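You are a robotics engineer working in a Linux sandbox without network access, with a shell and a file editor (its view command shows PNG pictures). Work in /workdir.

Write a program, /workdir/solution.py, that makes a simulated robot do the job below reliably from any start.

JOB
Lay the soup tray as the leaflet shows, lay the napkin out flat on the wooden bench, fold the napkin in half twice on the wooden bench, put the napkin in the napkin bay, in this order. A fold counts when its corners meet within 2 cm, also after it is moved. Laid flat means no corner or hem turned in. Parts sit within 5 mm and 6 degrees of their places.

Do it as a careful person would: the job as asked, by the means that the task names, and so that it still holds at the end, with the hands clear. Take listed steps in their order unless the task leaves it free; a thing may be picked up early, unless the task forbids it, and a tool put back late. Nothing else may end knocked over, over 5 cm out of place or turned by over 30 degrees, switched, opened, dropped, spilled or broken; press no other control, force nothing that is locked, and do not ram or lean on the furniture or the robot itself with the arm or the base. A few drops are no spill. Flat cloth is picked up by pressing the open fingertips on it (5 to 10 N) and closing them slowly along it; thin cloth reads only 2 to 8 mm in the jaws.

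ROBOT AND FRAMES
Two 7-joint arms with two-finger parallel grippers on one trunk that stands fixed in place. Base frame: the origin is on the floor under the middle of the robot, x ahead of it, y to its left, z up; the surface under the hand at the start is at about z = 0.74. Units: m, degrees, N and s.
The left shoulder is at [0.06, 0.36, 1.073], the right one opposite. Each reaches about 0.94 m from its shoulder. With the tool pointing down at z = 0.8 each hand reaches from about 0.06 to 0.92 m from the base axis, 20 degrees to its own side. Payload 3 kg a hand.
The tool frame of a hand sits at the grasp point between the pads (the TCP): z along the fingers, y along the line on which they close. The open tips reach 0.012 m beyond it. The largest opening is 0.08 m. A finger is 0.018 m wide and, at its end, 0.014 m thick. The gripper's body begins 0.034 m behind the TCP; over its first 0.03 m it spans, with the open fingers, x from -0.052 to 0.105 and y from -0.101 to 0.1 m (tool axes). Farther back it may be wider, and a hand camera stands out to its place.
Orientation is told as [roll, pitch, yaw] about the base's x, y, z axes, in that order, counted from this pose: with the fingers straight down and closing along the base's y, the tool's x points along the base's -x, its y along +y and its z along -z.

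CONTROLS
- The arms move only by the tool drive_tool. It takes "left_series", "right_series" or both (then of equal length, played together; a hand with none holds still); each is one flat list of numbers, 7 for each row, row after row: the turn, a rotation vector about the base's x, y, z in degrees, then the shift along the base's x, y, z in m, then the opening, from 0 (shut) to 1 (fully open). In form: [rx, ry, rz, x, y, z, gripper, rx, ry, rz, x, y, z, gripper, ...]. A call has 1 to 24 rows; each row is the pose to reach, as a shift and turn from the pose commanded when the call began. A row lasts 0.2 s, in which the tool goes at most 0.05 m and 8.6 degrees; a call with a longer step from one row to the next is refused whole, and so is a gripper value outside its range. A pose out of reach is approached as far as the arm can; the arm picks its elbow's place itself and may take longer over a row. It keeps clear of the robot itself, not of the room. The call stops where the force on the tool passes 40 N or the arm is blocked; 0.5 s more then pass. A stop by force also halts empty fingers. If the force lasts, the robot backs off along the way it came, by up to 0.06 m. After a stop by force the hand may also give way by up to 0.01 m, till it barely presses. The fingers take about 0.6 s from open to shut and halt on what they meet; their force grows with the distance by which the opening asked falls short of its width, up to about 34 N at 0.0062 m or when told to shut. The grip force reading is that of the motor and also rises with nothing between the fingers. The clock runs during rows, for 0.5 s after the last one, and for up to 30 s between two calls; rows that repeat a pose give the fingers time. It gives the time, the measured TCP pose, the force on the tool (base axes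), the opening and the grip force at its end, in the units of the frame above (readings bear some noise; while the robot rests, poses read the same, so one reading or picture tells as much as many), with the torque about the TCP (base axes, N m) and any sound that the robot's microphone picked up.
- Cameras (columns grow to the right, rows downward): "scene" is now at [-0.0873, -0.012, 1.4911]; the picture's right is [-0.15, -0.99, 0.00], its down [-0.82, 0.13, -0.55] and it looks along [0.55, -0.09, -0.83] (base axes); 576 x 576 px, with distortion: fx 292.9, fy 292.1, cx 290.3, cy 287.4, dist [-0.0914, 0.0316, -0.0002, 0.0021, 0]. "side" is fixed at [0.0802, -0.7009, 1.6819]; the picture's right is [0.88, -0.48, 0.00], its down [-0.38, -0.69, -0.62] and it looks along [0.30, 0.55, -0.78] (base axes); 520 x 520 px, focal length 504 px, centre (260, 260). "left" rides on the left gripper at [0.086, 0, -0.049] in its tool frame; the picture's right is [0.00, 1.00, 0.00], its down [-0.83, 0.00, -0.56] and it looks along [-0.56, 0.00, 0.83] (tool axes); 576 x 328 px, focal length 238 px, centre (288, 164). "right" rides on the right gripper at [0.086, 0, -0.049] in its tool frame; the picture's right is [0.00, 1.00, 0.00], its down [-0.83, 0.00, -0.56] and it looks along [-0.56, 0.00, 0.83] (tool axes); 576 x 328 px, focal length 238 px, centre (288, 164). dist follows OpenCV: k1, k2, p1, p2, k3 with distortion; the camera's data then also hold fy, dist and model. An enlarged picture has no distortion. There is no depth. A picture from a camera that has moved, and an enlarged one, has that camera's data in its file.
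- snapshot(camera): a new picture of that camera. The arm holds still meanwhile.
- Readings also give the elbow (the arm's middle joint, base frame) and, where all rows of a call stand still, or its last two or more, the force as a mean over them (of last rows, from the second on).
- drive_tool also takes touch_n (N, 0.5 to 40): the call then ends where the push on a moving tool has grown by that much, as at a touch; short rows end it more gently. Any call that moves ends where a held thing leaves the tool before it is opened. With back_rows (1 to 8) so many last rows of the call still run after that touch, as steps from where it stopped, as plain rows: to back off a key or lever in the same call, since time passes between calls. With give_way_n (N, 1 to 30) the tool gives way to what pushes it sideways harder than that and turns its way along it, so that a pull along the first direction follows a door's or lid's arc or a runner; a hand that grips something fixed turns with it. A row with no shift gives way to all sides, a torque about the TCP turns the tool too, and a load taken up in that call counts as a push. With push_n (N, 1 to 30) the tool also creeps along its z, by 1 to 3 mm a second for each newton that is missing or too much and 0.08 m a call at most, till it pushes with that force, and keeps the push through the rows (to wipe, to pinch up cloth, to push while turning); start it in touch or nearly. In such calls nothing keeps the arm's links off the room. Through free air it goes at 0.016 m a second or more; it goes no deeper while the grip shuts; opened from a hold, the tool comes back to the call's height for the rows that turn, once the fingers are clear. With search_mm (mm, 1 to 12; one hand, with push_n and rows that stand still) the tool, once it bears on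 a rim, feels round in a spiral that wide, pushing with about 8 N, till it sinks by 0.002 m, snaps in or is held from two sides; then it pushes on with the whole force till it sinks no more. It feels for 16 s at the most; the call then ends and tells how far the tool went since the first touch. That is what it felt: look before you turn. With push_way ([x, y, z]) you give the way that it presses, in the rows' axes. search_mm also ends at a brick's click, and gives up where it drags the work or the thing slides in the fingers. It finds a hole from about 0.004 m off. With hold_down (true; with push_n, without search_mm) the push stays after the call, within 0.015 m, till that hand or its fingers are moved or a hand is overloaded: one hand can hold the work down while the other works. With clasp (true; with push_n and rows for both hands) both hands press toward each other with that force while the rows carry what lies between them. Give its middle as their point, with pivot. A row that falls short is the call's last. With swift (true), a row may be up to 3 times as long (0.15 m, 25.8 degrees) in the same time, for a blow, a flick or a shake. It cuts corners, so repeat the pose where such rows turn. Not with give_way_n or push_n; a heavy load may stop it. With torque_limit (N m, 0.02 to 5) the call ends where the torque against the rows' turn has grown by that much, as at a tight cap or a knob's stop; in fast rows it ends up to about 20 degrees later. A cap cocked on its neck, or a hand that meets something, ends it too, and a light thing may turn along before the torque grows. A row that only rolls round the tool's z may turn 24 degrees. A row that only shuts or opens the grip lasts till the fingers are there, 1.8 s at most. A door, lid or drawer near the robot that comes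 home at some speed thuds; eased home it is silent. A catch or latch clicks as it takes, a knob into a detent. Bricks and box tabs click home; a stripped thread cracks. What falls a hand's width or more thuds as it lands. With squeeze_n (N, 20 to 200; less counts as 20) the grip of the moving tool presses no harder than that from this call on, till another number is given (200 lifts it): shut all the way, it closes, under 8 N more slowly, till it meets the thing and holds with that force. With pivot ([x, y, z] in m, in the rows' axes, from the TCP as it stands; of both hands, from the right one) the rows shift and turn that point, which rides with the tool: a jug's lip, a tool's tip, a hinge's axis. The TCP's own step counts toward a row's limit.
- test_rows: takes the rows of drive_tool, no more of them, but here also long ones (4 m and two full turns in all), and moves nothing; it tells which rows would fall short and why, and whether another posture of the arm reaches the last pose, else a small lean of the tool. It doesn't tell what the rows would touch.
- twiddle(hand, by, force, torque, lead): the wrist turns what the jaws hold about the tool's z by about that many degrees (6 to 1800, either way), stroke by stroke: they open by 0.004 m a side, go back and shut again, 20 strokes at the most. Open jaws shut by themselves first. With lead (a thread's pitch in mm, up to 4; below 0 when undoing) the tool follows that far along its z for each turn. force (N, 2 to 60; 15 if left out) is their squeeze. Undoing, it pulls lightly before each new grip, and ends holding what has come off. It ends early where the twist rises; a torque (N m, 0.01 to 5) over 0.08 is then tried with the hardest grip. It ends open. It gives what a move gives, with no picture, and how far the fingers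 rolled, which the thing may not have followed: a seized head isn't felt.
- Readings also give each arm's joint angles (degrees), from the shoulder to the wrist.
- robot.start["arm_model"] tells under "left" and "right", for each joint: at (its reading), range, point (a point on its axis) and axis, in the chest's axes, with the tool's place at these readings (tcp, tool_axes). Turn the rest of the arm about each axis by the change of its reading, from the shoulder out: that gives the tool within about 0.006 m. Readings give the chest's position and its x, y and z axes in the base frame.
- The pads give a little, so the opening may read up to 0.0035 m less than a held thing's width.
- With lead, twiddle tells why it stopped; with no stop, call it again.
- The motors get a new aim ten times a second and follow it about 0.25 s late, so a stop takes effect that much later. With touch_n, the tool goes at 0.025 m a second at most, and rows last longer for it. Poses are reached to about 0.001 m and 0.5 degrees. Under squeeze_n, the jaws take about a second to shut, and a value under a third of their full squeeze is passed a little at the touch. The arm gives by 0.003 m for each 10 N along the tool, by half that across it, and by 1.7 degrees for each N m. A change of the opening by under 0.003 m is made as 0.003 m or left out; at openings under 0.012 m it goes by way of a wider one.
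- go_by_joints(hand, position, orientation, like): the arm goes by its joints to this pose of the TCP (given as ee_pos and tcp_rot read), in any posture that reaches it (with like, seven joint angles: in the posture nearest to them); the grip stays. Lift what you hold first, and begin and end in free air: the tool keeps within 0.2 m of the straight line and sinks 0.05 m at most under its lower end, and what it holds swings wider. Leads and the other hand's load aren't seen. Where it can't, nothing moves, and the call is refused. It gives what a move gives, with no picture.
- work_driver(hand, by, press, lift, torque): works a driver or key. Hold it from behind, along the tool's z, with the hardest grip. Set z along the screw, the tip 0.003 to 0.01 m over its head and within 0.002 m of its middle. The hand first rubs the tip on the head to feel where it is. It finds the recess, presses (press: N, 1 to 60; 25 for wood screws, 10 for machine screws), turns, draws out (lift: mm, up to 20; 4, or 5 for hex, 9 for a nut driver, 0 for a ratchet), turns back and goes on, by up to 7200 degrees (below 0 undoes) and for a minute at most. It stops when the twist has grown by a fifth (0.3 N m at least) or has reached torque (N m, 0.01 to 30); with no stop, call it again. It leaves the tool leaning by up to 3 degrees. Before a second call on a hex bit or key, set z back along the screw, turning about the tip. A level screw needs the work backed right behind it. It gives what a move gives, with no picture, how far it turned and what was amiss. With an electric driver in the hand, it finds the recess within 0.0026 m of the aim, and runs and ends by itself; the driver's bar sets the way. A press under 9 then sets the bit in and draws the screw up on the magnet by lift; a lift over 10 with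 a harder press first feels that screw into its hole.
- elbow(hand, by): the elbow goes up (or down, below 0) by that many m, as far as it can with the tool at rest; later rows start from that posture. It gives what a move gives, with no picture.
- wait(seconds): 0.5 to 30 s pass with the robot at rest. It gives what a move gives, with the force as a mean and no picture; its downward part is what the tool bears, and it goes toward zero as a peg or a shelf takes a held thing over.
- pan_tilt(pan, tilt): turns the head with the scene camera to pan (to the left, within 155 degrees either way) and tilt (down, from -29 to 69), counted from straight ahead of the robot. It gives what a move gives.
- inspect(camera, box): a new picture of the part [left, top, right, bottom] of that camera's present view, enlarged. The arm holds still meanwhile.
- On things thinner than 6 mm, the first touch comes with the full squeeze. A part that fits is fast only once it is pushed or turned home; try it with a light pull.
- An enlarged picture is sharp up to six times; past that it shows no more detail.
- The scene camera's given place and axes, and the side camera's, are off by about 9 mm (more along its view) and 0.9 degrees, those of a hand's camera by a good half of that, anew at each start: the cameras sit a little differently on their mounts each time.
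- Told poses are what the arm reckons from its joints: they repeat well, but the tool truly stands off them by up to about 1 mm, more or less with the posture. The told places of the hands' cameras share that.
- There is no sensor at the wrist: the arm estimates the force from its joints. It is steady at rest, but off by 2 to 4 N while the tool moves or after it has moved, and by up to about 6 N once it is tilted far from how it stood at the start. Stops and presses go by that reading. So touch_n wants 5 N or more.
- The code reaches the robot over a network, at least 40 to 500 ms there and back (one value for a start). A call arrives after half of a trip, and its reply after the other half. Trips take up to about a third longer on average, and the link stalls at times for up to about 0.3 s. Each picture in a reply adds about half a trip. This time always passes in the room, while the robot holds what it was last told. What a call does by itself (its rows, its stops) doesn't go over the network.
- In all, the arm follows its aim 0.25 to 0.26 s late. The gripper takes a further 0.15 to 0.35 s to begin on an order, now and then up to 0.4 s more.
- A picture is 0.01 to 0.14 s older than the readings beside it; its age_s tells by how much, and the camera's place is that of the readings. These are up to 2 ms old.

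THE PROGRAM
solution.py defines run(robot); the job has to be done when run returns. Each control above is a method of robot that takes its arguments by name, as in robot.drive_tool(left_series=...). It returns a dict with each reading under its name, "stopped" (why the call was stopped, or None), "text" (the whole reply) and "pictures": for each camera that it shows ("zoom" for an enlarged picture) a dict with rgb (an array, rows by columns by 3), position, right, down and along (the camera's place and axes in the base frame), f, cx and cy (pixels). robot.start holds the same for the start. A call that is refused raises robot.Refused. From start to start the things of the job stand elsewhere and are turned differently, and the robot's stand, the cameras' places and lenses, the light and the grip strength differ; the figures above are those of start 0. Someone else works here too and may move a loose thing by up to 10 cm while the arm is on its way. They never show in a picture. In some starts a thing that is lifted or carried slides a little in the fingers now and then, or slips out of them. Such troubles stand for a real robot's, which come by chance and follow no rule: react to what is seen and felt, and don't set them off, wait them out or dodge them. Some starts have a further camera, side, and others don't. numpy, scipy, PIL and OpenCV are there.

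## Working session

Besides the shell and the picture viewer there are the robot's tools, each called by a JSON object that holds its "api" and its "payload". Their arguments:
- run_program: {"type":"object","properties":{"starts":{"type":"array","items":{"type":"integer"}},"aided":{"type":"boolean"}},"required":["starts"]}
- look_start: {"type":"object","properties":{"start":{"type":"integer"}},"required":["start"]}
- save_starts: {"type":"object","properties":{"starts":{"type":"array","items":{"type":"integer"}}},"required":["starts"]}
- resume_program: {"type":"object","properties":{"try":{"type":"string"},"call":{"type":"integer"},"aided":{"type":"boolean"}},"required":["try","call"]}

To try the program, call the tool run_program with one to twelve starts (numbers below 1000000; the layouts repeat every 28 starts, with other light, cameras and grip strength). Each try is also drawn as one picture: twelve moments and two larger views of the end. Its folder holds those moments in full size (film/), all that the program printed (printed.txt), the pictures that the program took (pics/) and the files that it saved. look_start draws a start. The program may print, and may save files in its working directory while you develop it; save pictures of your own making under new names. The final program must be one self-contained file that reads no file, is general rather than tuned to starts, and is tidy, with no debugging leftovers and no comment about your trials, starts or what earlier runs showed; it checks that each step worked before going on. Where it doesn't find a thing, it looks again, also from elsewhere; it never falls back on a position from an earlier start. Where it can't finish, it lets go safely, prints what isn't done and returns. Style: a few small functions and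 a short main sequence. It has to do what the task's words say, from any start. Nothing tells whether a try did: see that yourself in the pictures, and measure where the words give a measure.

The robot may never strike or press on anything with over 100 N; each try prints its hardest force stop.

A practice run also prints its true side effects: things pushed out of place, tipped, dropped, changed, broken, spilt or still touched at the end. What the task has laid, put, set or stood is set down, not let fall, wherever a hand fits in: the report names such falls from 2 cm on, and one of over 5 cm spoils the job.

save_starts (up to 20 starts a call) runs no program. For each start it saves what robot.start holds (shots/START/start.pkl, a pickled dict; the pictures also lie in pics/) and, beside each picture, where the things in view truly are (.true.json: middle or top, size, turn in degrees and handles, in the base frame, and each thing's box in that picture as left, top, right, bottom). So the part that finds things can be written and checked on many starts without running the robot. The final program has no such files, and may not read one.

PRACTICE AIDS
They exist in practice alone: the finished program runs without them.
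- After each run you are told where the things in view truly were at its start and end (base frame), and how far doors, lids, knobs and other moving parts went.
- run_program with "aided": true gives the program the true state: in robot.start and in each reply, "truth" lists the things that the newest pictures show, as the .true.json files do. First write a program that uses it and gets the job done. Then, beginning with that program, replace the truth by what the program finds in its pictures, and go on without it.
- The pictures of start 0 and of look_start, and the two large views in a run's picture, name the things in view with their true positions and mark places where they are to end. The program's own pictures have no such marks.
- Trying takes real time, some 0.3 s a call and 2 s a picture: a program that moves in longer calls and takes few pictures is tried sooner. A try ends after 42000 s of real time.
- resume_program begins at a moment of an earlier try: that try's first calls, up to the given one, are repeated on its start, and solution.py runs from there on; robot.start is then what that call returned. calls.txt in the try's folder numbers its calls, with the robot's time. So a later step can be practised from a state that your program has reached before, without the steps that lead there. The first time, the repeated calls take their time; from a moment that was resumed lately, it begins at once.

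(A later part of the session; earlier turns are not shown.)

{"api": "run_program", "payload": {"starts": [12,13,15,26], "aided": true}}

```text
start 12: the program ran to its end; ended at 542 s after 264 calls; force stops 0; side effects: none; picture: runs/042_start12/film.png
truly, at the start (base frame, m): soup tray middle [0.433, -0.073, 0.751], turned 5.0 degrees; straw bowl stand middle [0.305, -0.374, 0.762], turned 52.0 degrees; clay soup bowl middle [0.305, -0.55, 0.781], turned 17.0 degrees; soup bowl lid middle [0.443, -0.463, 0.771], turned -90.0 degrees; sauce dish middle [0.602, -0.441, 0.767], turned 36.0 degrees; sauce dish middle [0.547, -0.539, 0.767], turned 5.0 degrees; sauce dish middle [0.464, -0.589, 0.757], turned 120.0 degrees; cork coaster middle [0.425, -0.344, 0.757], turned 43.0 degrees; red clay tumbler middle [0.518, -0.359, 0.786], turned -90.0 degrees; salt shaker middle [0.646, -0.365, 0.756], turned 85.0 degrees; napkin middle [0.852, 0.368, 0.756], its own corners [[0.838, 0.331, 0.741], [0.773, 0.366, 0.748], [0.772, 0.421, 0.743], [0.939, 0.353, 0.741]], 27% lying open; wooden bench top [0.63, -0.1, 0.74], turned -90.0 degrees; napkin bay top [0.375, -0.125, 0.746], turned 5.0 degrees; tray leaflet middle [0.768, -0.049, 0.873], turned -81.0 degrees; table ware board middle [0.44, -0.445, 0.745], turned -90.0 degrees
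truly, at the end (base frame, m): soup tray middle [0.433, -0.073, 0.751], turned 5.0 degrees; straw bowl stand middle [0.539, -0.146, 0.758], turned -177.0 degrees; clay soup bowl middle [0.542, -0.145, 0.782], turned 52.0 degrees; soup bowl lid middle [0.542, -0.147, 0.827], turned -54.0 degrees; sauce dish middle [0.306, 0.016, 0.763], turned 132.0 degrees; sauce dish middle [0.381, 0.023, 0.763], turned 29.0 degrees; sauce dish middle [0.455, 0.029, 0.763], turned 150.0 degrees; cork coaster middle [0.536, -0.037, 0.753], turned 42.0 degrees; red clay tumbler middle [0.518, -0.359, 0.786], turned -90.0 degrees; salt shaker middle [0.542, 0.046, 0.775], turned -71.0 degrees; napkin middle [0.852, 0.368, 0.756], its own corners [[0.838, 0.331, 0.741], [0.773, 0.366, 0.748], [0.772, 0.421, 0.743], [0.939, 0.353, 0.741]], 27% lying open; wooden bench top [0.63, -0.1, 0.74], turned -90.0 degrees; napkin bay top [0.375, -0.125, 0.746], turned 5.0 degrees; table ware board middle [0.44, -0.445, 0.745], turned -90.0 degrees; yellow t-shirt middle [0.769, -0.635, 0.775], its own corners (two of the hem, then the upper outer ends) [[0.688, -0.63, 0.742], [0.764, -0.612, 0.741], [0.785, -0.733, 0.741], [0.708, -0.562, 0.743]], the middle of its top edge [0.861, -0.687, 0.742], 17% lying open
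Not done: the shaker could not be put in its place

start 13: the program ran to its end; ended at 536 s after 267 calls; force stops 0; side effects: none; picture: runs/042_start13/film.png
truly, at the start (base frame, m): soup tray middle [0.462, -0.02, 0.751], turned 87.0 degrees; straw bowl stand middle [0.328, -0.379, 0.762], turned -90.0 degrees; clay soup bowl middle [0.284, -0.579, 0.778], turned 178.0 degrees; soup bowl lid middle [0.443, -0.463, 0.771], turned -90.0 degrees; sauce dish middle [0.681, -0.464, 0.757], turned 21.0 degrees; sauce dish middle [0.541, -0.559, 0.767], turned 68.0 degrees; sauce dish middle [0.413, -0.584, 0.762], turned -105.0 degrees; cork coaster middle [0.434, -0.359, 0.757], turned -90.0 degrees; red clay tumbler middle [0.518, -0.359, 0.786], turned -90.0 degrees; salt shaker middle [0.65, -0.393, 0.757], turned 80.0 degrees; napkin middle [0.815, 0.351, 0.755], its own corners [[0.795, 0.305, 0.741], [0.729, 0.351, 0.741], [0.773, 0.383, 0.772], [0.936, 0.32, 0.742]], 33% lying open; wooden bench top [0.63, -0.1, 0.74], turned -90.0 degrees; napkin bay top [0.505, -0.085, 0.746], turned 87.0 degrees; tray leaflet middle [0.773, -0.177, 0.873], turned -94.0 degrees; table ware board middle [0.44, -0.445, 0.745], turned -90.0 degrees
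truly, at the end (base frame, m): soup tray middle [0.462, -0.02, 0.751], turned 87.0 degrees; straw bowl stand middle [0.549, 0.077, 0.758], turned 19.0 degrees; clay soup bowl middle [0.55, 0.077, 0.782], turned -21.0 degrees; soup bowl lid middle [0.548, 0.077, 0.827], turned -36.0 degrees; sauce dish middle [0.358, -0.06, 0.763], turned 57.0 degrees; sauce dish middle [0.364, 0.014, 0.763], turned 141.0 degrees; sauce dish middle [0.354, -0.134, 0.763], turned -77.0 degrees; cork coaster middle [0.439, 0.087, 0.753], turned -36.0 degrees; red clay tumbler middle [0.439, 0.087, 0.792], turned -18.0 degrees; salt shaker middle [0.358, 0.104, 0.775], turned 159.0 degrees; napkin middle [0.815, 0.351, 0.755], its own corners [[0.795, 0.305, 0.741], [0.729, 0.351, 0.741], [0.773, 0.383, 0.772], [0.936, 0.32, 0.742]], 33% lying open; wooden bench top [0.63, -0.1, 0.74], turned -90.0 degrees; napkin bay top [0.505, -0.085, 0.746], turned 87.0 degrees; table ware board middle [0.44, -0.445, 0.745], turned -90.0 degrees; yellow t-shirt middle [0.769, -0.635, 0.775], its own corners (two of the hem, then the upper outer ends) [[0.689, -0.63, 0.742], [0.764, -0.612, 0.741], [0.786, -0.733, 0.741], [0.709, -0.562, 0.743]], the middle of its top edge [0.861, -0.687, 0.742], 17% lying open

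start 15: the program ran to its end; ended at 427 s after 215 calls; force stops 0; side effects: none; picture: runs/042_start15/film.png
truly, at the start (base frame, m): soup tray middle [0.434, -0.018, 0.751], turned 180.0 degrees; straw bowl stand middle [0.313, -0.355, 0.762], turned 7.0 degrees; clay soup bowl middle [0.335, -0.506, 0.781], turned -90.0 degrees; soup bowl lid middle [0.446, -0.463, 0.771], turned -90.0 degrees; sauce dish middle [0.584, -0.436, 0.767], turned 104.0 degrees; sauce dish middle [0.578, -0.515, 0.767], turned -90.0 degrees; sauce dish middle [0.473, -0.583, 0.762], turned -125.0 degrees; cork coaster middle [0.454, -0.337, 0.757], turned 110.0 degrees; red clay tumbler middle [0.675, -0.489, 0.776], turned 44.0 degrees; salt shaker middle [0.582, -0.275, 0.756], turned 3.0 degrees; napkin middle [0.821, 0.38, 0.758], its own corners [[0.789, 0.348, 0.74], [0.735, 0.403, 0.741], [0.85, 0.467, 0.741], [0.892, 0.295, 0.741]], 27% lying open; wooden bench top [0.63, -0.1, 0.74], turned -90.0 degrees; napkin bay top [0.496, 0.028, 0.746], turned 180.0 degrees; tray leaflet middle [0.777, -0.057, 0.873], turned -81.0 degrees; table ware board middle [0.444, -0.445, 0.745], turned -90.0 degrees
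truly, at the end (base frame, m): soup tray middle [0.434, -0.018, 0.751], turned 180.0 degrees; straw bowl stand middle [0.334, 0.064, 0.758], turned 1.0 degrees; clay soup bowl middle [0.333, 0.064, 0.782], turned -23.0 degrees; soup bowl lid middle [0.333, 0.064, 0.827], turned -18.0 degrees; sauce dish middle [0.552, -0.118, 0.763], turned 140.0 degrees; sauce dish middle [0.477, -0.118, 0.763], turned -79.0 degrees; sauce dish middle [0.403, -0.119, 0.763], turned -178.0 degrees; cork coaster middle [0.328, -0.046, 0.753], turned -154.0 degrees; red clay tumbler middle [0.327, -0.046, 0.792], turned 92.0 degrees; salt shaker middle [0.315, -0.127, 0.775], turned -27.0 degrees; napkin middle [0.821, 0.38, 0.758], its own corners [[0.789, 0.348, 0.74], [0.735, 0.403, 0.741], [0.85, 0.467, 0.741], [0.892, 0.295, 0.741]], 27% lying open; wooden bench top [0.63, -0.1, 0.74], turned -90.0 degrees; napkin bay top [0.496, 0.028, 0.746], turned 180.0 degrees; table ware board middle [0.444, -0.445, 0.745], turned -90.0 degrees; yellow t-shirt middle [0.769, -0.635, 0.775], its own corners (two of the hem, then the upper outer ends) [[0.689, -0.63, 0.742], [0.764, -0.612, 0.741], [0.786, -0.733, 0.741], [0.709, -0.562, 0.743]], the middle of its top edge [0.861, -0.687, 0.742], 17% lying open

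start 26: the program ran to its end; ended at 327 s after 180 calls; force stops 0; side effects: none; picture: runs/042_start26/film.png
truly, at the start (base frame, m): soup tray middle [0.422, -0.038, 0.751], turned -83.0 degrees; straw bowl stand middle [0.313, -0.315, 0.76], turned 165.0 degrees; clay soup bowl middle [0.301, -0.506, 0.781], turned -178.0 degrees; soup bowl lid middle [0.443, -0.463, 0.771], turned -90.0 degrees; sauce dish middle [0.588, -0.348, 0.767], turned -84.0 degrees; sauce dish middle [0.576, -0.46, 0.767], turned 56.0 degrees; sauce dish middle [0.491, -0.588, 0.762], turned -174.0 degrees; cork coaster middle [0.423, -0.314, 0.755], turned 130.0 degrees; red clay tumbler middle [0.657, -0.486, 0.776], turned -170.0 degrees; salt shaker middle [0.671, -0.414, 0.769], turned 59.0 degrees; napkin middle [0.776, 0.39, 0.756], its own corners [[0.737, 0.376, 0.741], [0.705, 0.445, 0.741], [0.741, 0.46, 0.752], [0.858, 0.278, 0.741]], 32% lying open; wooden bench top [0.63, -0.1, 0.74], turned -90.0 degrees; napkin bay top [0.368, 0.018, 0.746], turned -83.0 degrees; tray leaflet middle [0.754, -0.103, 0.873], turned -94.0 degrees; table ware board middle [0.44, -0.445, 0.745], turned -90.0 degrees
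truly, at the end (base frame, m): soup tray middle [0.422, -0.038, 0.751], turned -83.0 degrees; straw bowl stand middle [0.352, -0.148, 0.758], turned 153.0 degrees; clay soup bowl middle [0.353, -0.149, 0.782], turned -118.0 degrees; soup bowl lid middle [0.353, -0.147, 0.827], turned -42.0 degrees; sauce dish middle [0.504, 0.094, 0.763], turned -45.0 degrees; sauce dish middle [0.515, 0.018, 0.763], turned 110.0 degrees; sauce dish middle [0.524, -0.053, 0.763], turned -2.0 degrees; cork coaster middle [0.462, -0.139, 0.753], turned 105.0 degrees; red clay tumbler middle [0.463, -0.138, 0.792], turned -170.0 degrees; salt shaker middle [0.544, -0.142, 0.775], turned 71.0 degrees; napkin middle [0.776, 0.39, 0.756], its own corners [[0.737, 0.376, 0.741], [0.705, 0.445, 0.741], [0.741, 0.46, 0.752], [0.858, 0.278, 0.741]], 32% lying open; wooden bench top [0.63, -0.1, 0.74], turned -90.0 degrees; napkin bay top [0.368, 0.018, 0.746], turned -83.0 degrees; table ware board middle [0.44, -0.445, 0.745], turned -90.0 degrees; yellow t-shirt middle [0.769, -0.635, 0.775], its own corners (two of the hem, then the upper outer ends) [[0.689, -0.63, 0.742], [0.764, -0.612, 0.741], [0.786, -0.733, 0.741], [0.709, -0.562, 0.743]], the middle of its top edge [0.861, -0.687, 0.742], 17% lying open
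```

```bash
cd /workdir; for s in 12 13 15; do echo == $s;  grep -E 'shaker|repose' runs/042_start$s/log.txt | grep -v -E 'upright|candidate.* m 0\.[0-4]' | awk '/plan shaker/{f=1} f' | cut -c1-175 | awk '/^plan/{print $1,$2,$3,$(NF-8),$(NF-7),$(NF-6),$(NF-5); next} {print}' | head -42; done; grep -h -E 'measured|repose|fell' runs/042*/log.txt | grep -v shaker | cut -c1-150
```

```text
== 12
plan shaker 10.29 [0.4431 -0.4632 0.7668] 89.77
  again shaker [0.634 -0.365 0.756] tilt 89.8 m 0.59 c 0.54 (moved [-0.7 -0.8 0]) true err [-12 0 -0] tilt 91
plan shaker 10.29 [0.4431 -0.4632 0.7668] 89.77
gripped shaker 0.0328 36.3
set down shaker -0.000512 [-0.0002 -0.0002 -0.0005]
  measured shaker [0.4513 -0.4545 0.7671] tilt 89.1 m 0.92 c 0.69 (moved [8.2 8.8 0.3]) true err [-0.7 -0.5 0.1] tilt 91
  again shaker [0.4517 -0.4548 0.7671] tilt 89.1 m 0.82 c 0.77 (moved [0.3 -0.3 -0]) true err [-0.3 -0.8 0.1] tilt 91
plan shaker 9.743 [0.3757 -0.1261 0.7631] 89.13
  again shaker [0.4514 -0.4542 0.7671] tilt 89.1 m 0.97 c 0.72 (moved [0 0.2 -0]) true err [-0.6 -0.2 0.1] tilt 91
plan shaker 9.743 [0.3757 -0.1261 0.7631] 89.14
gripped shaker 0.0324 36.2
set down shaker 0.001202 [0.0001 -0.0008 0.0012]
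  measured shaker [0.3738 -0.1279 0.7632] tilt 90.4 m 0.93 c 0.80 (moved [-1.1 -2.3 0.1]) true err [-0.2 0.1 0.2] tilt 91
plan shaker 7.704 [0.4431 -0.4632 0.7809] 8
  again shaker [0.3733 -0.1275 0.7632] tilt 90.4 m 0.95 c 0.79 (moved [-0.5 0.4 -0]) true err [-0.7 0.5 0.2] tilt 91
plan shaker 9.498 [0.4431 -0.4632 0.7669] 90.41
gripped shaker 0.0324 36
set down shaker 0.0003541 [0.0001 -0.0004 0.0004]
  measured shaker [0.4432 -0.4571 0.7665] tilt 90.5 m 0.93 c 0.73 (moved [0.1 6.1 -0.4]) true err [0.2 -0.1 0.5] tilt 91
  again shaker [0.4432 -0.4573 0.7665] tilt 90.5 m 0.91 c 0.78 (moved [0.1 -0.1 0]) true err [0.2 -0.3 0.5] tilt 91
plan shaker 9.608 [0.3749 -0.1256 0.7629] 90.54
  again shaker [0.4433 -0.4566 0.7665] tilt 90.5 m 0.98 c 0.74 (moved [0.2 0.6 0]) true err [0.3 0.4 0.5] tilt 91
plan shaker 9.609 [0.3749 -0.1256 0.7629] 90.54
gripped shaker 0.0324 36.1
set down shaker -0.0003612 [0.0003 -0.0003 -0.0004]
  measured shaker [0.3747 -0.126 0.7632] tilt 88.9 m 0.93 c 0.80 (moved [0.5 -0.5 0.4]) true err [-0.3 -0 0.2] tilt 91
plan shaker 7.731 [0.4431 -0.4632 0.7809] 8
  again shaker [0.3744 -0.1258 0.7632] tilt 88.9 m 0.97 c 0.79 (moved [-0.3 0.2 -0]) true err [-0.6 0.2 0.2] tilt 91
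plan shaker 7.731 [0.4431 -0.4632 0.7809] 8
gripped shaker 0.0324 35.6
set down shaker 8.71e-06 [0.0001 -0.0001 0]
  measured shaker [0.4434 -0.4685 0.779] tilt 0.0 m 0.87 c 0.38 (moved [0.3 -1.3 0]) true err [0.4 -0.5 0] tilt 0
  again shaker [0.4435 -0.4679 0.779] tilt 0.0 m 0.92 c 0.63 (moved [0.2 0.6 0]) true err [0.5 0.1 0] tilt 0
plan shaker 0.00703 [0.5407 0.0467 0.775] 0.0001146
  again shaker [0.4434 -0.468 0.779] tilt 0.0 m 0.92 c 0.44 (moved [0.1 0.5 -0]) true err [0.4 -0 0] tilt 0
plan shaker 0.006829 [0.5407 0.0467 0.775] 0.0001146
gripped shaker 0.0328 36.2
set down shaker 0.0001191 [0.0003 0.0002 0.0001]
  again shaker [0.5423 0.0465 0.775] tilt 0.0 m 0.95 c 0.65 (moved [0.3 0.5 0]) true err [0.3 0.5 0] tilt 0
== 13
plan shaker 13.43 [0.5042 -0.0853 0.7629] 91.34
  again shaker [0.6492 -0.3921 0.7569] tilt 91.3 m 0.93 c 0.84 (moved [-0.8 -1 0]) true err [-0.8 0.9 -0.1] tilt 91
plan shaker 12.95 [0.5042 -0.0853 0.7629] 91.34
gripped shaker 0.0326 38.4
set down shaker 5.177e-06 [0.0003 -0.0005 0]
  measured shaker [0.4995 -0.0831 0.7628] tilt 94.4 m 0.83 c 0.77 (moved [-4.9 1.5 -0.1]) true err [-0.5 0.9 -0.2] tilt 91
plan shaker 9.422 [0.4429 -0.462 0.7673] 94.41
  again shaker [0.4992 -0.0838 0.7628] tilt 94.4 m 0.90 c 0.76 (moved [-0.4 -0.7 0]) true err [-0.8 0.2 -0.2] tilt 91
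plan shaker 9.422 [0.4429 -0.462 0.7673] 94.41
gripped shaker 0.0322 38.7
set down shaker -0.0009586 [-0.0005 -0.0005 -0.001]
  measured shaker [0.4475 -0.4681 0.7667] tilt 89.9 m 0.86 c 0.67 (moved [4.6 -6.1 -0.6]) true err [0.5 0.9 -0.3] tilt 91
  again shaker [0.4476 -0.4687 0.7668] tilt 89.9 m 0.85 c 0.74 (moved [0 -0.6 0]) true err [0.6 0.3 -0.2] tilt 91
plan shaker 5.727 [0.5044 -0.0846 0.7769] 8
  again shaker [0.4474 -0.4681 0.7668] tilt 89.9 m 0.90 c 0.71 (moved [-0.2 -0 0]) true err [0.4 0.9 -0.2] tilt 91
plan shaker 5.728 [0.5044 -0.0846 0.7769] 8
gripped shaker 0.0326 38.8
set down shaker -0.0002978 [0.0005 -0.0007 -0.0003]
  measured shaker [0.5011 -0.0829 0.7751] tilt 0.0 m 0.87 c 0.58 (moved [0.4 1.1 0.1]) true err [0.1 1.1 0.1] tilt 0
plan shaker 0.004053 [0.3585 0.1058 0.775] 0.0001146
  again shaker [0.5006 -0.0827 0.7751] tilt 0.0 m 0.91 c 0.62 (moved [-0.5 0.2 0]) true err [-0.4 1.3 0.1] tilt 0
plan shaker 0.00405 [0.3585 0.1058 0.775] 0.0001146
gripped shaker 0.0329 38.5
set down shaker 0.0002643 [-0.0004 0.0009 0.0003]
  again shaker [0.3569 0.1048 0.775] tilt 0.0 m 0.94 c 0.82 (moved [-0.7 0.6 0]) true err [-1.1 0.8 0] tilt 0
== 15
plan shaker 8.353 [0.4463 -0.4623 0.7821] 16
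  again shaker [0.582 -0.275 0.7548] tilt 98.6 m 0.44 c 0.67 (moved [-2.6 1.8 0]) true err [0 -0 -1.2] tilt 91
  candidate shaker [0.5813 -0.2766 0.756] tilt 96.1 m 0.58 c 0.72  true err [-0.7 -1.6 0] tilt 91
  candidate shaker [0.5815 -0.2784 0.7556] tilt 79.6 m 0.50 c 0.72  true err [-0.5 -3.4 -0.4] tilt 91
  again shaker [0.5803 -0.2764 0.756] tilt 96.1 m 0.70 c 0.72 (moved [-1 0.2 -0]) true err [-1.7 -1.4 0] tilt 91
plan shaker 6.413 [0.4463 -0.4623 0.7809] 8
  again shaker [0.5809 -0.2748 0.7561] tilt 96.1 m 0.76 c 0.68 (moved [-0.4 1.8 0]) true err [-1.1 0.2 0.1] tilt 91
plan shaker 6.412 [0.4463 -0.4623 0.7809] 8
gripped shaker 0.0324 39.9
set down shaker -0.0008696 [-0.0003 0.0007 -0.0009]
  measured shaker [0.4457 -0.4636 0.7789] tilt 0.0 m 0.78 c 0.31 (moved [-0.5 2.7 -0]) true err [-0.3 0.4 -0.1] tilt 0
  again shaker [0.4454 -0.4635 0.7789] tilt 0.0 m 0.81 c 0.48 (moved [-0.4 0 0]) true err [-0.6 0.5 -0.1] tilt 0
plan shaker 0.3337 [0.3137 -0.1266 0.775] 0.0001146
  again shaker [0.4454 -0.4639 0.7789] tilt 0.0 m 0.85 c 0.28 (moved [-0.3 -0.3 -0]) true err [-0.6 0.1 -0.1] tilt 0
plan shaker 0.334 [0.3137 -0.1266 0.775] 0.0001146
gripped shaker 0.0328 40
set down shaker 2.804e-05 [0.0005 -0 0]
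  again shaker [0.3141 -0.1275 0.775] tilt 0.0 m 0.91 c 0.32 (moved [-0.2 0.4 0]) true err [-0.9 -0.5 0] tilt 0
  measured bowl [0.5423 -0.1453 0.7815] tilt 0.0 m 0.68 c 0.86 (moved [3.1 1.8 0]) true err [0.3 -0.3 -0.5] tilt 0
  measured bowl [0.548 0.0803 0.7815] tilt 0.0 m 0.62 c 0.86 (moved [-0.2 4.3 0]) true err [1 0.3 -0.5] tilt 0
```

```bash
cd /workdir && ls && wc -l part/*.py src/*.py dev/*.py
```

```text
__pycache__
build.py
dev
mk.sh
part
pics
runs
shots
solution.py
src
start0
tools
view
    62 part/10_basics.py
    98 part/20_views.py
   159 part/25_arms.py
   126 part/30_tray.py
    93 part/40_ware.py
   150 part/45_find.py
   221 part/50_bench.py
   214 part/60_laying.py
    15 part/90_main.py
    19 src/e1.py
    28 src/e2.py
    54 src/e3.py
    45 src/e4.py
    55 src/e5.py
    29 src/e6.py
    16 src/e7.py
    32 src/e8.py
    30 src/e_common.py
    71 src/e_edge.py
    17 src/e_pin.py
    16 src/e_two.py
     4 src/e_view.py
    94 src/exp_base.py
    46 dev/hooks.py
    18 dev/lib.py
    17 dev/plan.py
    24 dev/prof.py
     3 dev/sv.py
    13 dev/t1.py
    26 dev/t2.py
    23 dev/t3.py
    18 dev/t4.py
    23 dev/t5.py
    14 dev/t6.py
    11 dev/t7.py
    13 dev/t8.py
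    13 dev/t9.py
    69 dev/trayfit.py
    16 dev/traymeasure.py
  1995 total
```

```bash
cd /workdir && cat part/10_basics.py part/20_views.py part/25_arms.py
```

```text
"""Lay the soup tray, then spread the napkin, fold it twice and put it in the napkin bay."""
import copy
import itertools

import cv2
import numpy as np
from scipy.optimize import least_squares
from scipy.spatial.transform import Rotation as Rot

BENCH = 0.74
UP = np.array([0.0, 0.0, 1.0])
DOWN = np.diag([-1.0, 1.0, -1.0])
HANDS = ("left", "right")


class Unfinished(Exception):
    """A step that could not be done."""


# ---------------------------------------------------------------- geometry

def unit(v):
    return v / (np.linalg.norm(v, axis=-1, keepdims=True) + 1e-12)


def at(xy, z):
    return np.array([xy[0], xy[1], z])


def heading(v):
    return np.degrees(np.arctan2(v[1], v[0]))


def towards(degrees):
    return np.array([np.cos(np.radians(degrees)), np.sin(np.radians(degrees))])


def turn(axis, degrees):
    return Rot.from_rotvec(unit(np.asarray(axis, float)) * degrees, degrees=True).as_matrix()


def angle(a, b):
    return np.degrees(np.arccos(np.clip(unit(a) @ unit(b), -1, 1)))


def swing(a, b):
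    """The smallest rotation that takes direction a to direction b."""
    axis = np.cross(a, b)
    return turn(axis if np.linalg.norm(axis) > 1e-9 else np.cross(a, [0.6, 0.8, 0.01]), angle(a, b))


def tool(yaw, pitch=0.0):
    """Fingers down, the camera towards yaw + 180; pitch raises the camera's side."""
    return turn(UP, yaw) @ turn([0, 1, 0], pitch) @ DOWN


def distance(a, b):
    return np.linalg.norm(np.subtract(a[:2], b[:2]))


def ramp(values, low, high):
    return np.clip((values - low) / (high - low), 0, 1)


# ---------------------------------------------------------------- pictures

class View:
    """A picture and its camera; mount is the camera's offset (turn, shift) in its own axes.

    tint holds log(red / green) and log(green / blue) less those of the bench's wood, light the log brightness.
    """

    def __init__(self, picture, mount=np.zeros(6), wood=(0.22, 0.35)):
        self.picture = picture
        self.rgb = picture["rgb"].astype(np.float32)
        self.smooth = cv2.GaussianBlur(self.rgb, (0, 0), 0.7)
        self.told = Rot.from_matrix([picture[k] for k in ("right", "down", "along")]).as_matrix()
        self.free = np.ones(self.rgb.shape[:2], np.uint8)
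        logs = np.log(cv2.GaussianBlur(self.rgb, (0, 0), 1.0) + 6)
        self.tint = logs[..., :2] - logs[..., 1:] - wood
        self.light = logs.mean(2) - np.percentile(logs.mean(2), 70)
        self.remount(mount)

    def remount(self, mount):
        self.eye = self.picture["position"] + mount[3:] @ self.told
        self.axes = Rot.from_rotvec(-mount[:3]).as_matrix() @ self.told

    def project(self, points):
        q = (points - self.eye) @ self.axes.T
        return q[..., :2] / np.maximum(q[..., 2:], 1e-3) * self.picture["f"] + [self.picture["cx"], self.picture["cy"]]

    def sample(self, image, pixels):
        """The image's values at these pixels, zero outside the picture."""
        flat = (pixels - 0.5).astype(np.float32).reshape(-1, pixels.shape[-2] if pixels.ndim > 2 else 1, 2)
        return cv2.remap(image, flat, None, cv2.INTER_LINEAR).reshape(pixels.shape[:-1] + image.shape[2:])

    def sees(self, points):
        return self.sample(self.free, self.project(points)) > 0

    def cover(self, points, grow=0):
        """The pixels within the points' hull, grown by so many pixels."""
        mask = np.zeros_like(self.free)
        points = points[(points - self.eye) @ self.axes[2] > 0.015]
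        if len(points):
            hull = cv2.convexHull(np.int32(np.clip(self.project(points), -4000, 4000)))
            cv2.fillConvexPoly(mask, hull, 1)
            if grow:
                cv2.polylines(mask, [hull], True, 1, 2 * grow)
        return mask

    def without(self, pieces):
        """The same view with these pieces masked out."""
        view = copy.copy(self)
        for piece in pieces:
            view.free = view.free & ~self.cover(piece.skin(), 2)
        return view

    def scale(self, points):
        """Pixels for each metre at these points."""
        return self.picture["f"] / np.maximum((points - self.eye) @ self.axes[2], 0.02)


class Edges:
    """Where a model's edges show in a view, sought along their normals within reach (m)."""

    def __init__(self, view, points, tangents, outward, reach, contrast):
        pixels = view.project(points)
        along = unit(view.project(points + 1e-4 * tangents) - pixels)
        normal = along[:, ::-1] * [1, -1]
        normal *= np.sign(((view.project(points + 1e-4 * outward) - pixels) * normal).sum(1) + 1e-12)[:, None]
        span = max(1.5, reach * np.median(view.scale(points)))
        steps = np.linspace(-span, span, 2 * int(min(3 * span, 24)) + 1)
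        line = pixels[:, None] + steps[:, None] * normal[:, None]
        gap = max(0.8, span / 12) * normal[:, None]
        step = contrast(view.sample(view.smooth, line - gap), view.sample(view.smooth, line + gap))
        best = np.clip((step * (1 - 0.4 * (steps / span) ** 2)).argmax(1), 1, len(steps) - 2)
        before, peak, after = (step[np.arange(len(best)), best + k] for k in (-1, 0, 1))
        summit = np.clip((after - before) / (2 * np.maximum(2 * peak - before - after, 1e-6)), -1, 1)
        self.view, self.normal = view, normal
        self.found = pixels + (steps[best] + summit * (steps[1] - steps[0]))[:, None] * normal
        self.shown = view.sample(view.free, line[:, [0, -1]]).all(1)
        self.weight = np.clip(peak, 0, 1) * self.shown

    def misses(self, points):
        """How far, in pixels, the points lie from the edges that were found."""
        return ((self.view.project(points) - self.found) * self.normal).sum(1)


def darker_inside(inner, outer):
    return (outer - inner).sum(-1) / 45


def much_darker_inside(inner, outer):
    return np.log((outer.sum(-1) + 25) / (inner.sum(-1) + 25)) / 0.3


def any_change(inner, outer):
    change = np.log((outer + 50) / (inner + 50))
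    light = change.mean(-1, keepdims=True)
    return np.sqrt((light[..., 0] / 0.1) ** 2 + (((change - light) / 0.04) ** 2).sum(-1))


# ---------------------------------------------------------------- the arms

SHOULDER = {"left": np.array([0.06, 0.36, 1.073]), "right": np.array([0.06, -0.36, 1.073])}
LENS, SIGHT = np.array([0.086, 0.0, -0.049]), unit(np.array([-0.56, 0.0, 0.83]))
FULLY_OPEN = 0.08


def box(low, high, pitch=0.012):
    return np.array(list(itertools.product(*(np.linspace(a, b, int((b - a) / pitch) + 2) for a, b in zip(low, high)))))


BODY = np.vstack([box((-0.021, -0.102, -0.036), (0.021, 0.102, -0.035)), box((-0.02, -0.1, -0.105), (0.02, 0.1, -0.06), 0.04),
                  box((-0.053, -0.017, -0.08), (-0.03, 0.017, -0.035), 0.02), box((0.07, -0.016, -0.07), (0.104, 0.016, -0.042), 0.02),
                  box((-0.045, -0.045, -0.15), (0.045, 0.045, -0.11), 0.05), box((-0.08, -0.08, -0.24), (0.08, 0.08, -0.17), 0.08)])
FINGER = np.vstack([box((-0.009, 0, -0.008), (0.009, 0.014, 0.012), 0.007), box((-0.01, 0.008, -0.035), (0.01, 0.026, -0.024), 0.01)])


def fingers(opening):
    return [(FINGER + [0, opening / 2, 0]) * [1, side, 1] for side in (-1, 1)]


def hand_points(opening):
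    return np.vstack([BODY, *fingers(opening)])


def yaw_and_lean(hand, position, rotation):
    """The tool's yaw, taken within the range of the arm's last joint, that range's middle, and the tool's lean."""
    lean = swing(-UP, rotation[:, 2])
    middle = heading(position - 0.2 * rotation[:, 2] - SHOULDER[hand]) + (45 if hand == "right" else -45)
    yaw = middle + (heading(-(lean.T @ rotation)[:, 0]) - middle + 180) % 360 - 180
    return yaw, middle, Rot.from_matrix(lean).as_rotvec()


def stretch(hand, position, rotation):
    """How near the elbow is to fully bent or fully straight: 0 is easy, from 1 on the pose is out of reach."""
    wrist = position - 0.207 * rotation[:, 2] - SHOULDER[hand]
    along = wrist @ rotation[:, 2]
    span = np.hypot(along, np.linalg.norm(wrist - along * rotation[:, 2]) - 0.088)
    return max(0, (0.29 - span) / 0.06, (span - 0.64) / 0.065)


def strain(hand, position, rotation):
    """The same for the elbow and the last joint together."""
    yaw, middle, _ = yaw_and_lean(hand, position, rotation)
    return max(stretch(hand, position, rotation), (abs(yaw - middle) - 100) / 45)


def eased(hand, position, rotation):
    """The pose, leant towards or away from the shoulder as far as it takes to bring it well within reach."""
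    across = np.cross(UP, position - SHOULDER[hand])
    for lean in sorted(range(-40, 41, 2), key=abs):
        if stretch(hand, position, turn(across, lean) @ rotation) < 0.75:
            return position, turn(across, lean) @ rotation
    return position, rotation


def between(hand, start, end, shares):
    """Poses on the way from start to end, turning the way round that the last joint allows."""
    (yaw0, _, lean0), (yaw1, _, lean1) = yaw_and_lean(hand, *start[:2]), yaw_and_lean(hand, *end[:2])
    return [(start[0] + s * (end[0] - start[0]),
             Rot.from_rotvec(lean0 + s * (lean1 - lean0)).as_matrix() @ tool(yaw0 + s * (yaw1 - yaw0))) for s in shares]


def viewpoint(target, span, yaw, slant):
    """The tool's pose from which its camera looks at target, slant degrees off straight down."""
    rotation = tool(yaw, 34 - slant)
    return target - rotation @ (span * SIGHT + LENS), rotation


class Arms:
    """The robot, its latest readings and what has been learnt of its hand cameras."""

    def __init__(self, robot):
        self.robot, self.state = robot, dict(robot.start)
        self.opening = {hand: FULLY_OPEN for hand in HANDS}
        self.mount = {hand: np.zeros(6) for hand in HANDS}
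        self.wood = {hand: np.array([0.22, 0.35]) for hand in HANDS}

    def pose(self, hand):
        rotation = Rot.from_euler("xyz", self.state[hand + "_tcp_rot"], degrees=True).as_matrix() @ DOWN
        return np.array(self.state[hand + "_ee_pos"]), rotation

    def width(self, hand):
        return self.state[hand + "_gripper_width"]

    def path(self, goals, step, rows):
        """Rows of (position, rotation, opening) for each hand; None in a goal keeps what was before."""
        now = {hand: (*self.pose(hand), self.opening[hand]) for hand in goals[0]}
        path = {hand: [] for hand in now}
        for goal in goals:
            ends = {hand: tuple(a if b is None else b for a, b in itertools.zip_longest(now[hand], goal[hand])) for hand in now}
            count = rows
            for hand in now:
                sweep = [Rot.from_matrix(r) for _, r in between(hand, now[hand], ends[hand], np.linspace(0, 1, 7))]
                degrees = 6 * max(np.degrees((a.inv() * b).magnitude()) for a, b in zip(sweep, sweep[1:]))
                count = max(count, int(degrees / 8) + 1, int(np.linalg.norm(ends[hand][0] - now[hand][0]) / step) + 1)
            shares = np.arange(1, count + 1) / count
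            for hand in now:
                openings = now[hand][2] + shares * (ends[hand][2] - now[hand][2])
                path[hand] += [(*p, o) for p, o in zip(between(hand, now[hand], ends[hand], shares), openings)]
            now = ends
        return path

    def go(self, *goals, step=0.045, rows=1, hold=0, **options):
        """Drive through the goals, each {hand: (position, rotation, opening)}. Returns why it stopped, or None."""
        path = {hand: way + way[-1:] * hold for hand, way in self.path(goals, step, rows).items()}
        origin = {hand: self.pose(hand) for hand in path}
        for first in range(0, len(next(iter(path.values()))), 24):
            series = {}
            for hand, way in path.items():
                part, (position, rotation) = way[first:first + 24], origin[hand]
                series[hand + "_series"] = [float(v) for p, r, opening in part for v in (
                    *Rot.from_matrix(r @ rotation.T).as_rotvec(degrees=True), *(p - position), np.clip(opening / FULLY_OPEN, 0, 1))]
                origin[hand], self.opening[hand] = part[-1][:2], part[-1][2]
            self.state.update(self.robot.drive_tool(**series, **options))
            note_move(self, path, origin, options)  # DEV
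            if self.state["stopped"]:
                return self.state["stopped"]
            if "push_n" not in options and not all(self.is_at(hand, *origin[hand]) for hand in path):
                return "fell short"
        return None

    def shut(self, hands):
        """Shut the fingers till they grip with their full force."""
        for _ in range(4):
            if not self.go({hand: (None, None, 0.0) for hand in hands}, hold=2) and all(
                    self.state[hand + "_grip_force"] > 15 for hand in hands):
                return

    def is_at(self, hand, position, rotation):
        here, turned = self.pose(hand)
        return np.linalg.norm(here - position) < 0.008 and Rot.from_matrix(turned @ rotation.T).magnitude() < 0.06

    def repose(self, hand, position, rotation):
        """Go by the joints, through free air, into the arm's natural posture for this pose."""
        yaw, middle, _ = yaw_and_lean(hand, position, rotation)
        side = 1 if hand == "right" else -1
        like = [side * (middle - side * 45), 10, 0, 125, 0, 45, side * (middle - yaw) - 45]
        try:
            self.state.update(self.robot.go_by_joints(
                hand=hand, position=position.tolist(), like=[float(joint) for joint in like],
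                orientation=Rot.from_matrix(rotation @ DOWN).as_euler("xyz", degrees=True).tolist()))
            note("repose", hand, position, self.state[hand + "_joint angles"])  # DEV
        except self.robot.Refused:
            note("repose refused", hand, position)  # DEV
            return False
        return self.is_at(hand, position, rotation)

    def look(self, hand):
        """A picture by this hand's camera, with its own fingers masked out."""
        reply = self.robot.snapshot(camera=hand)
        view = View(reply["pictures"][hand], self.mount[hand], self.wood[hand])
        position, rotation = self.pose(hand)
        for finger in fingers(self.width(hand)):
            view.free &= ~view.cover(finger @ rotation.T + position, 7)
        note_view(self, hand, reply, view)  # DEV
        return view
```

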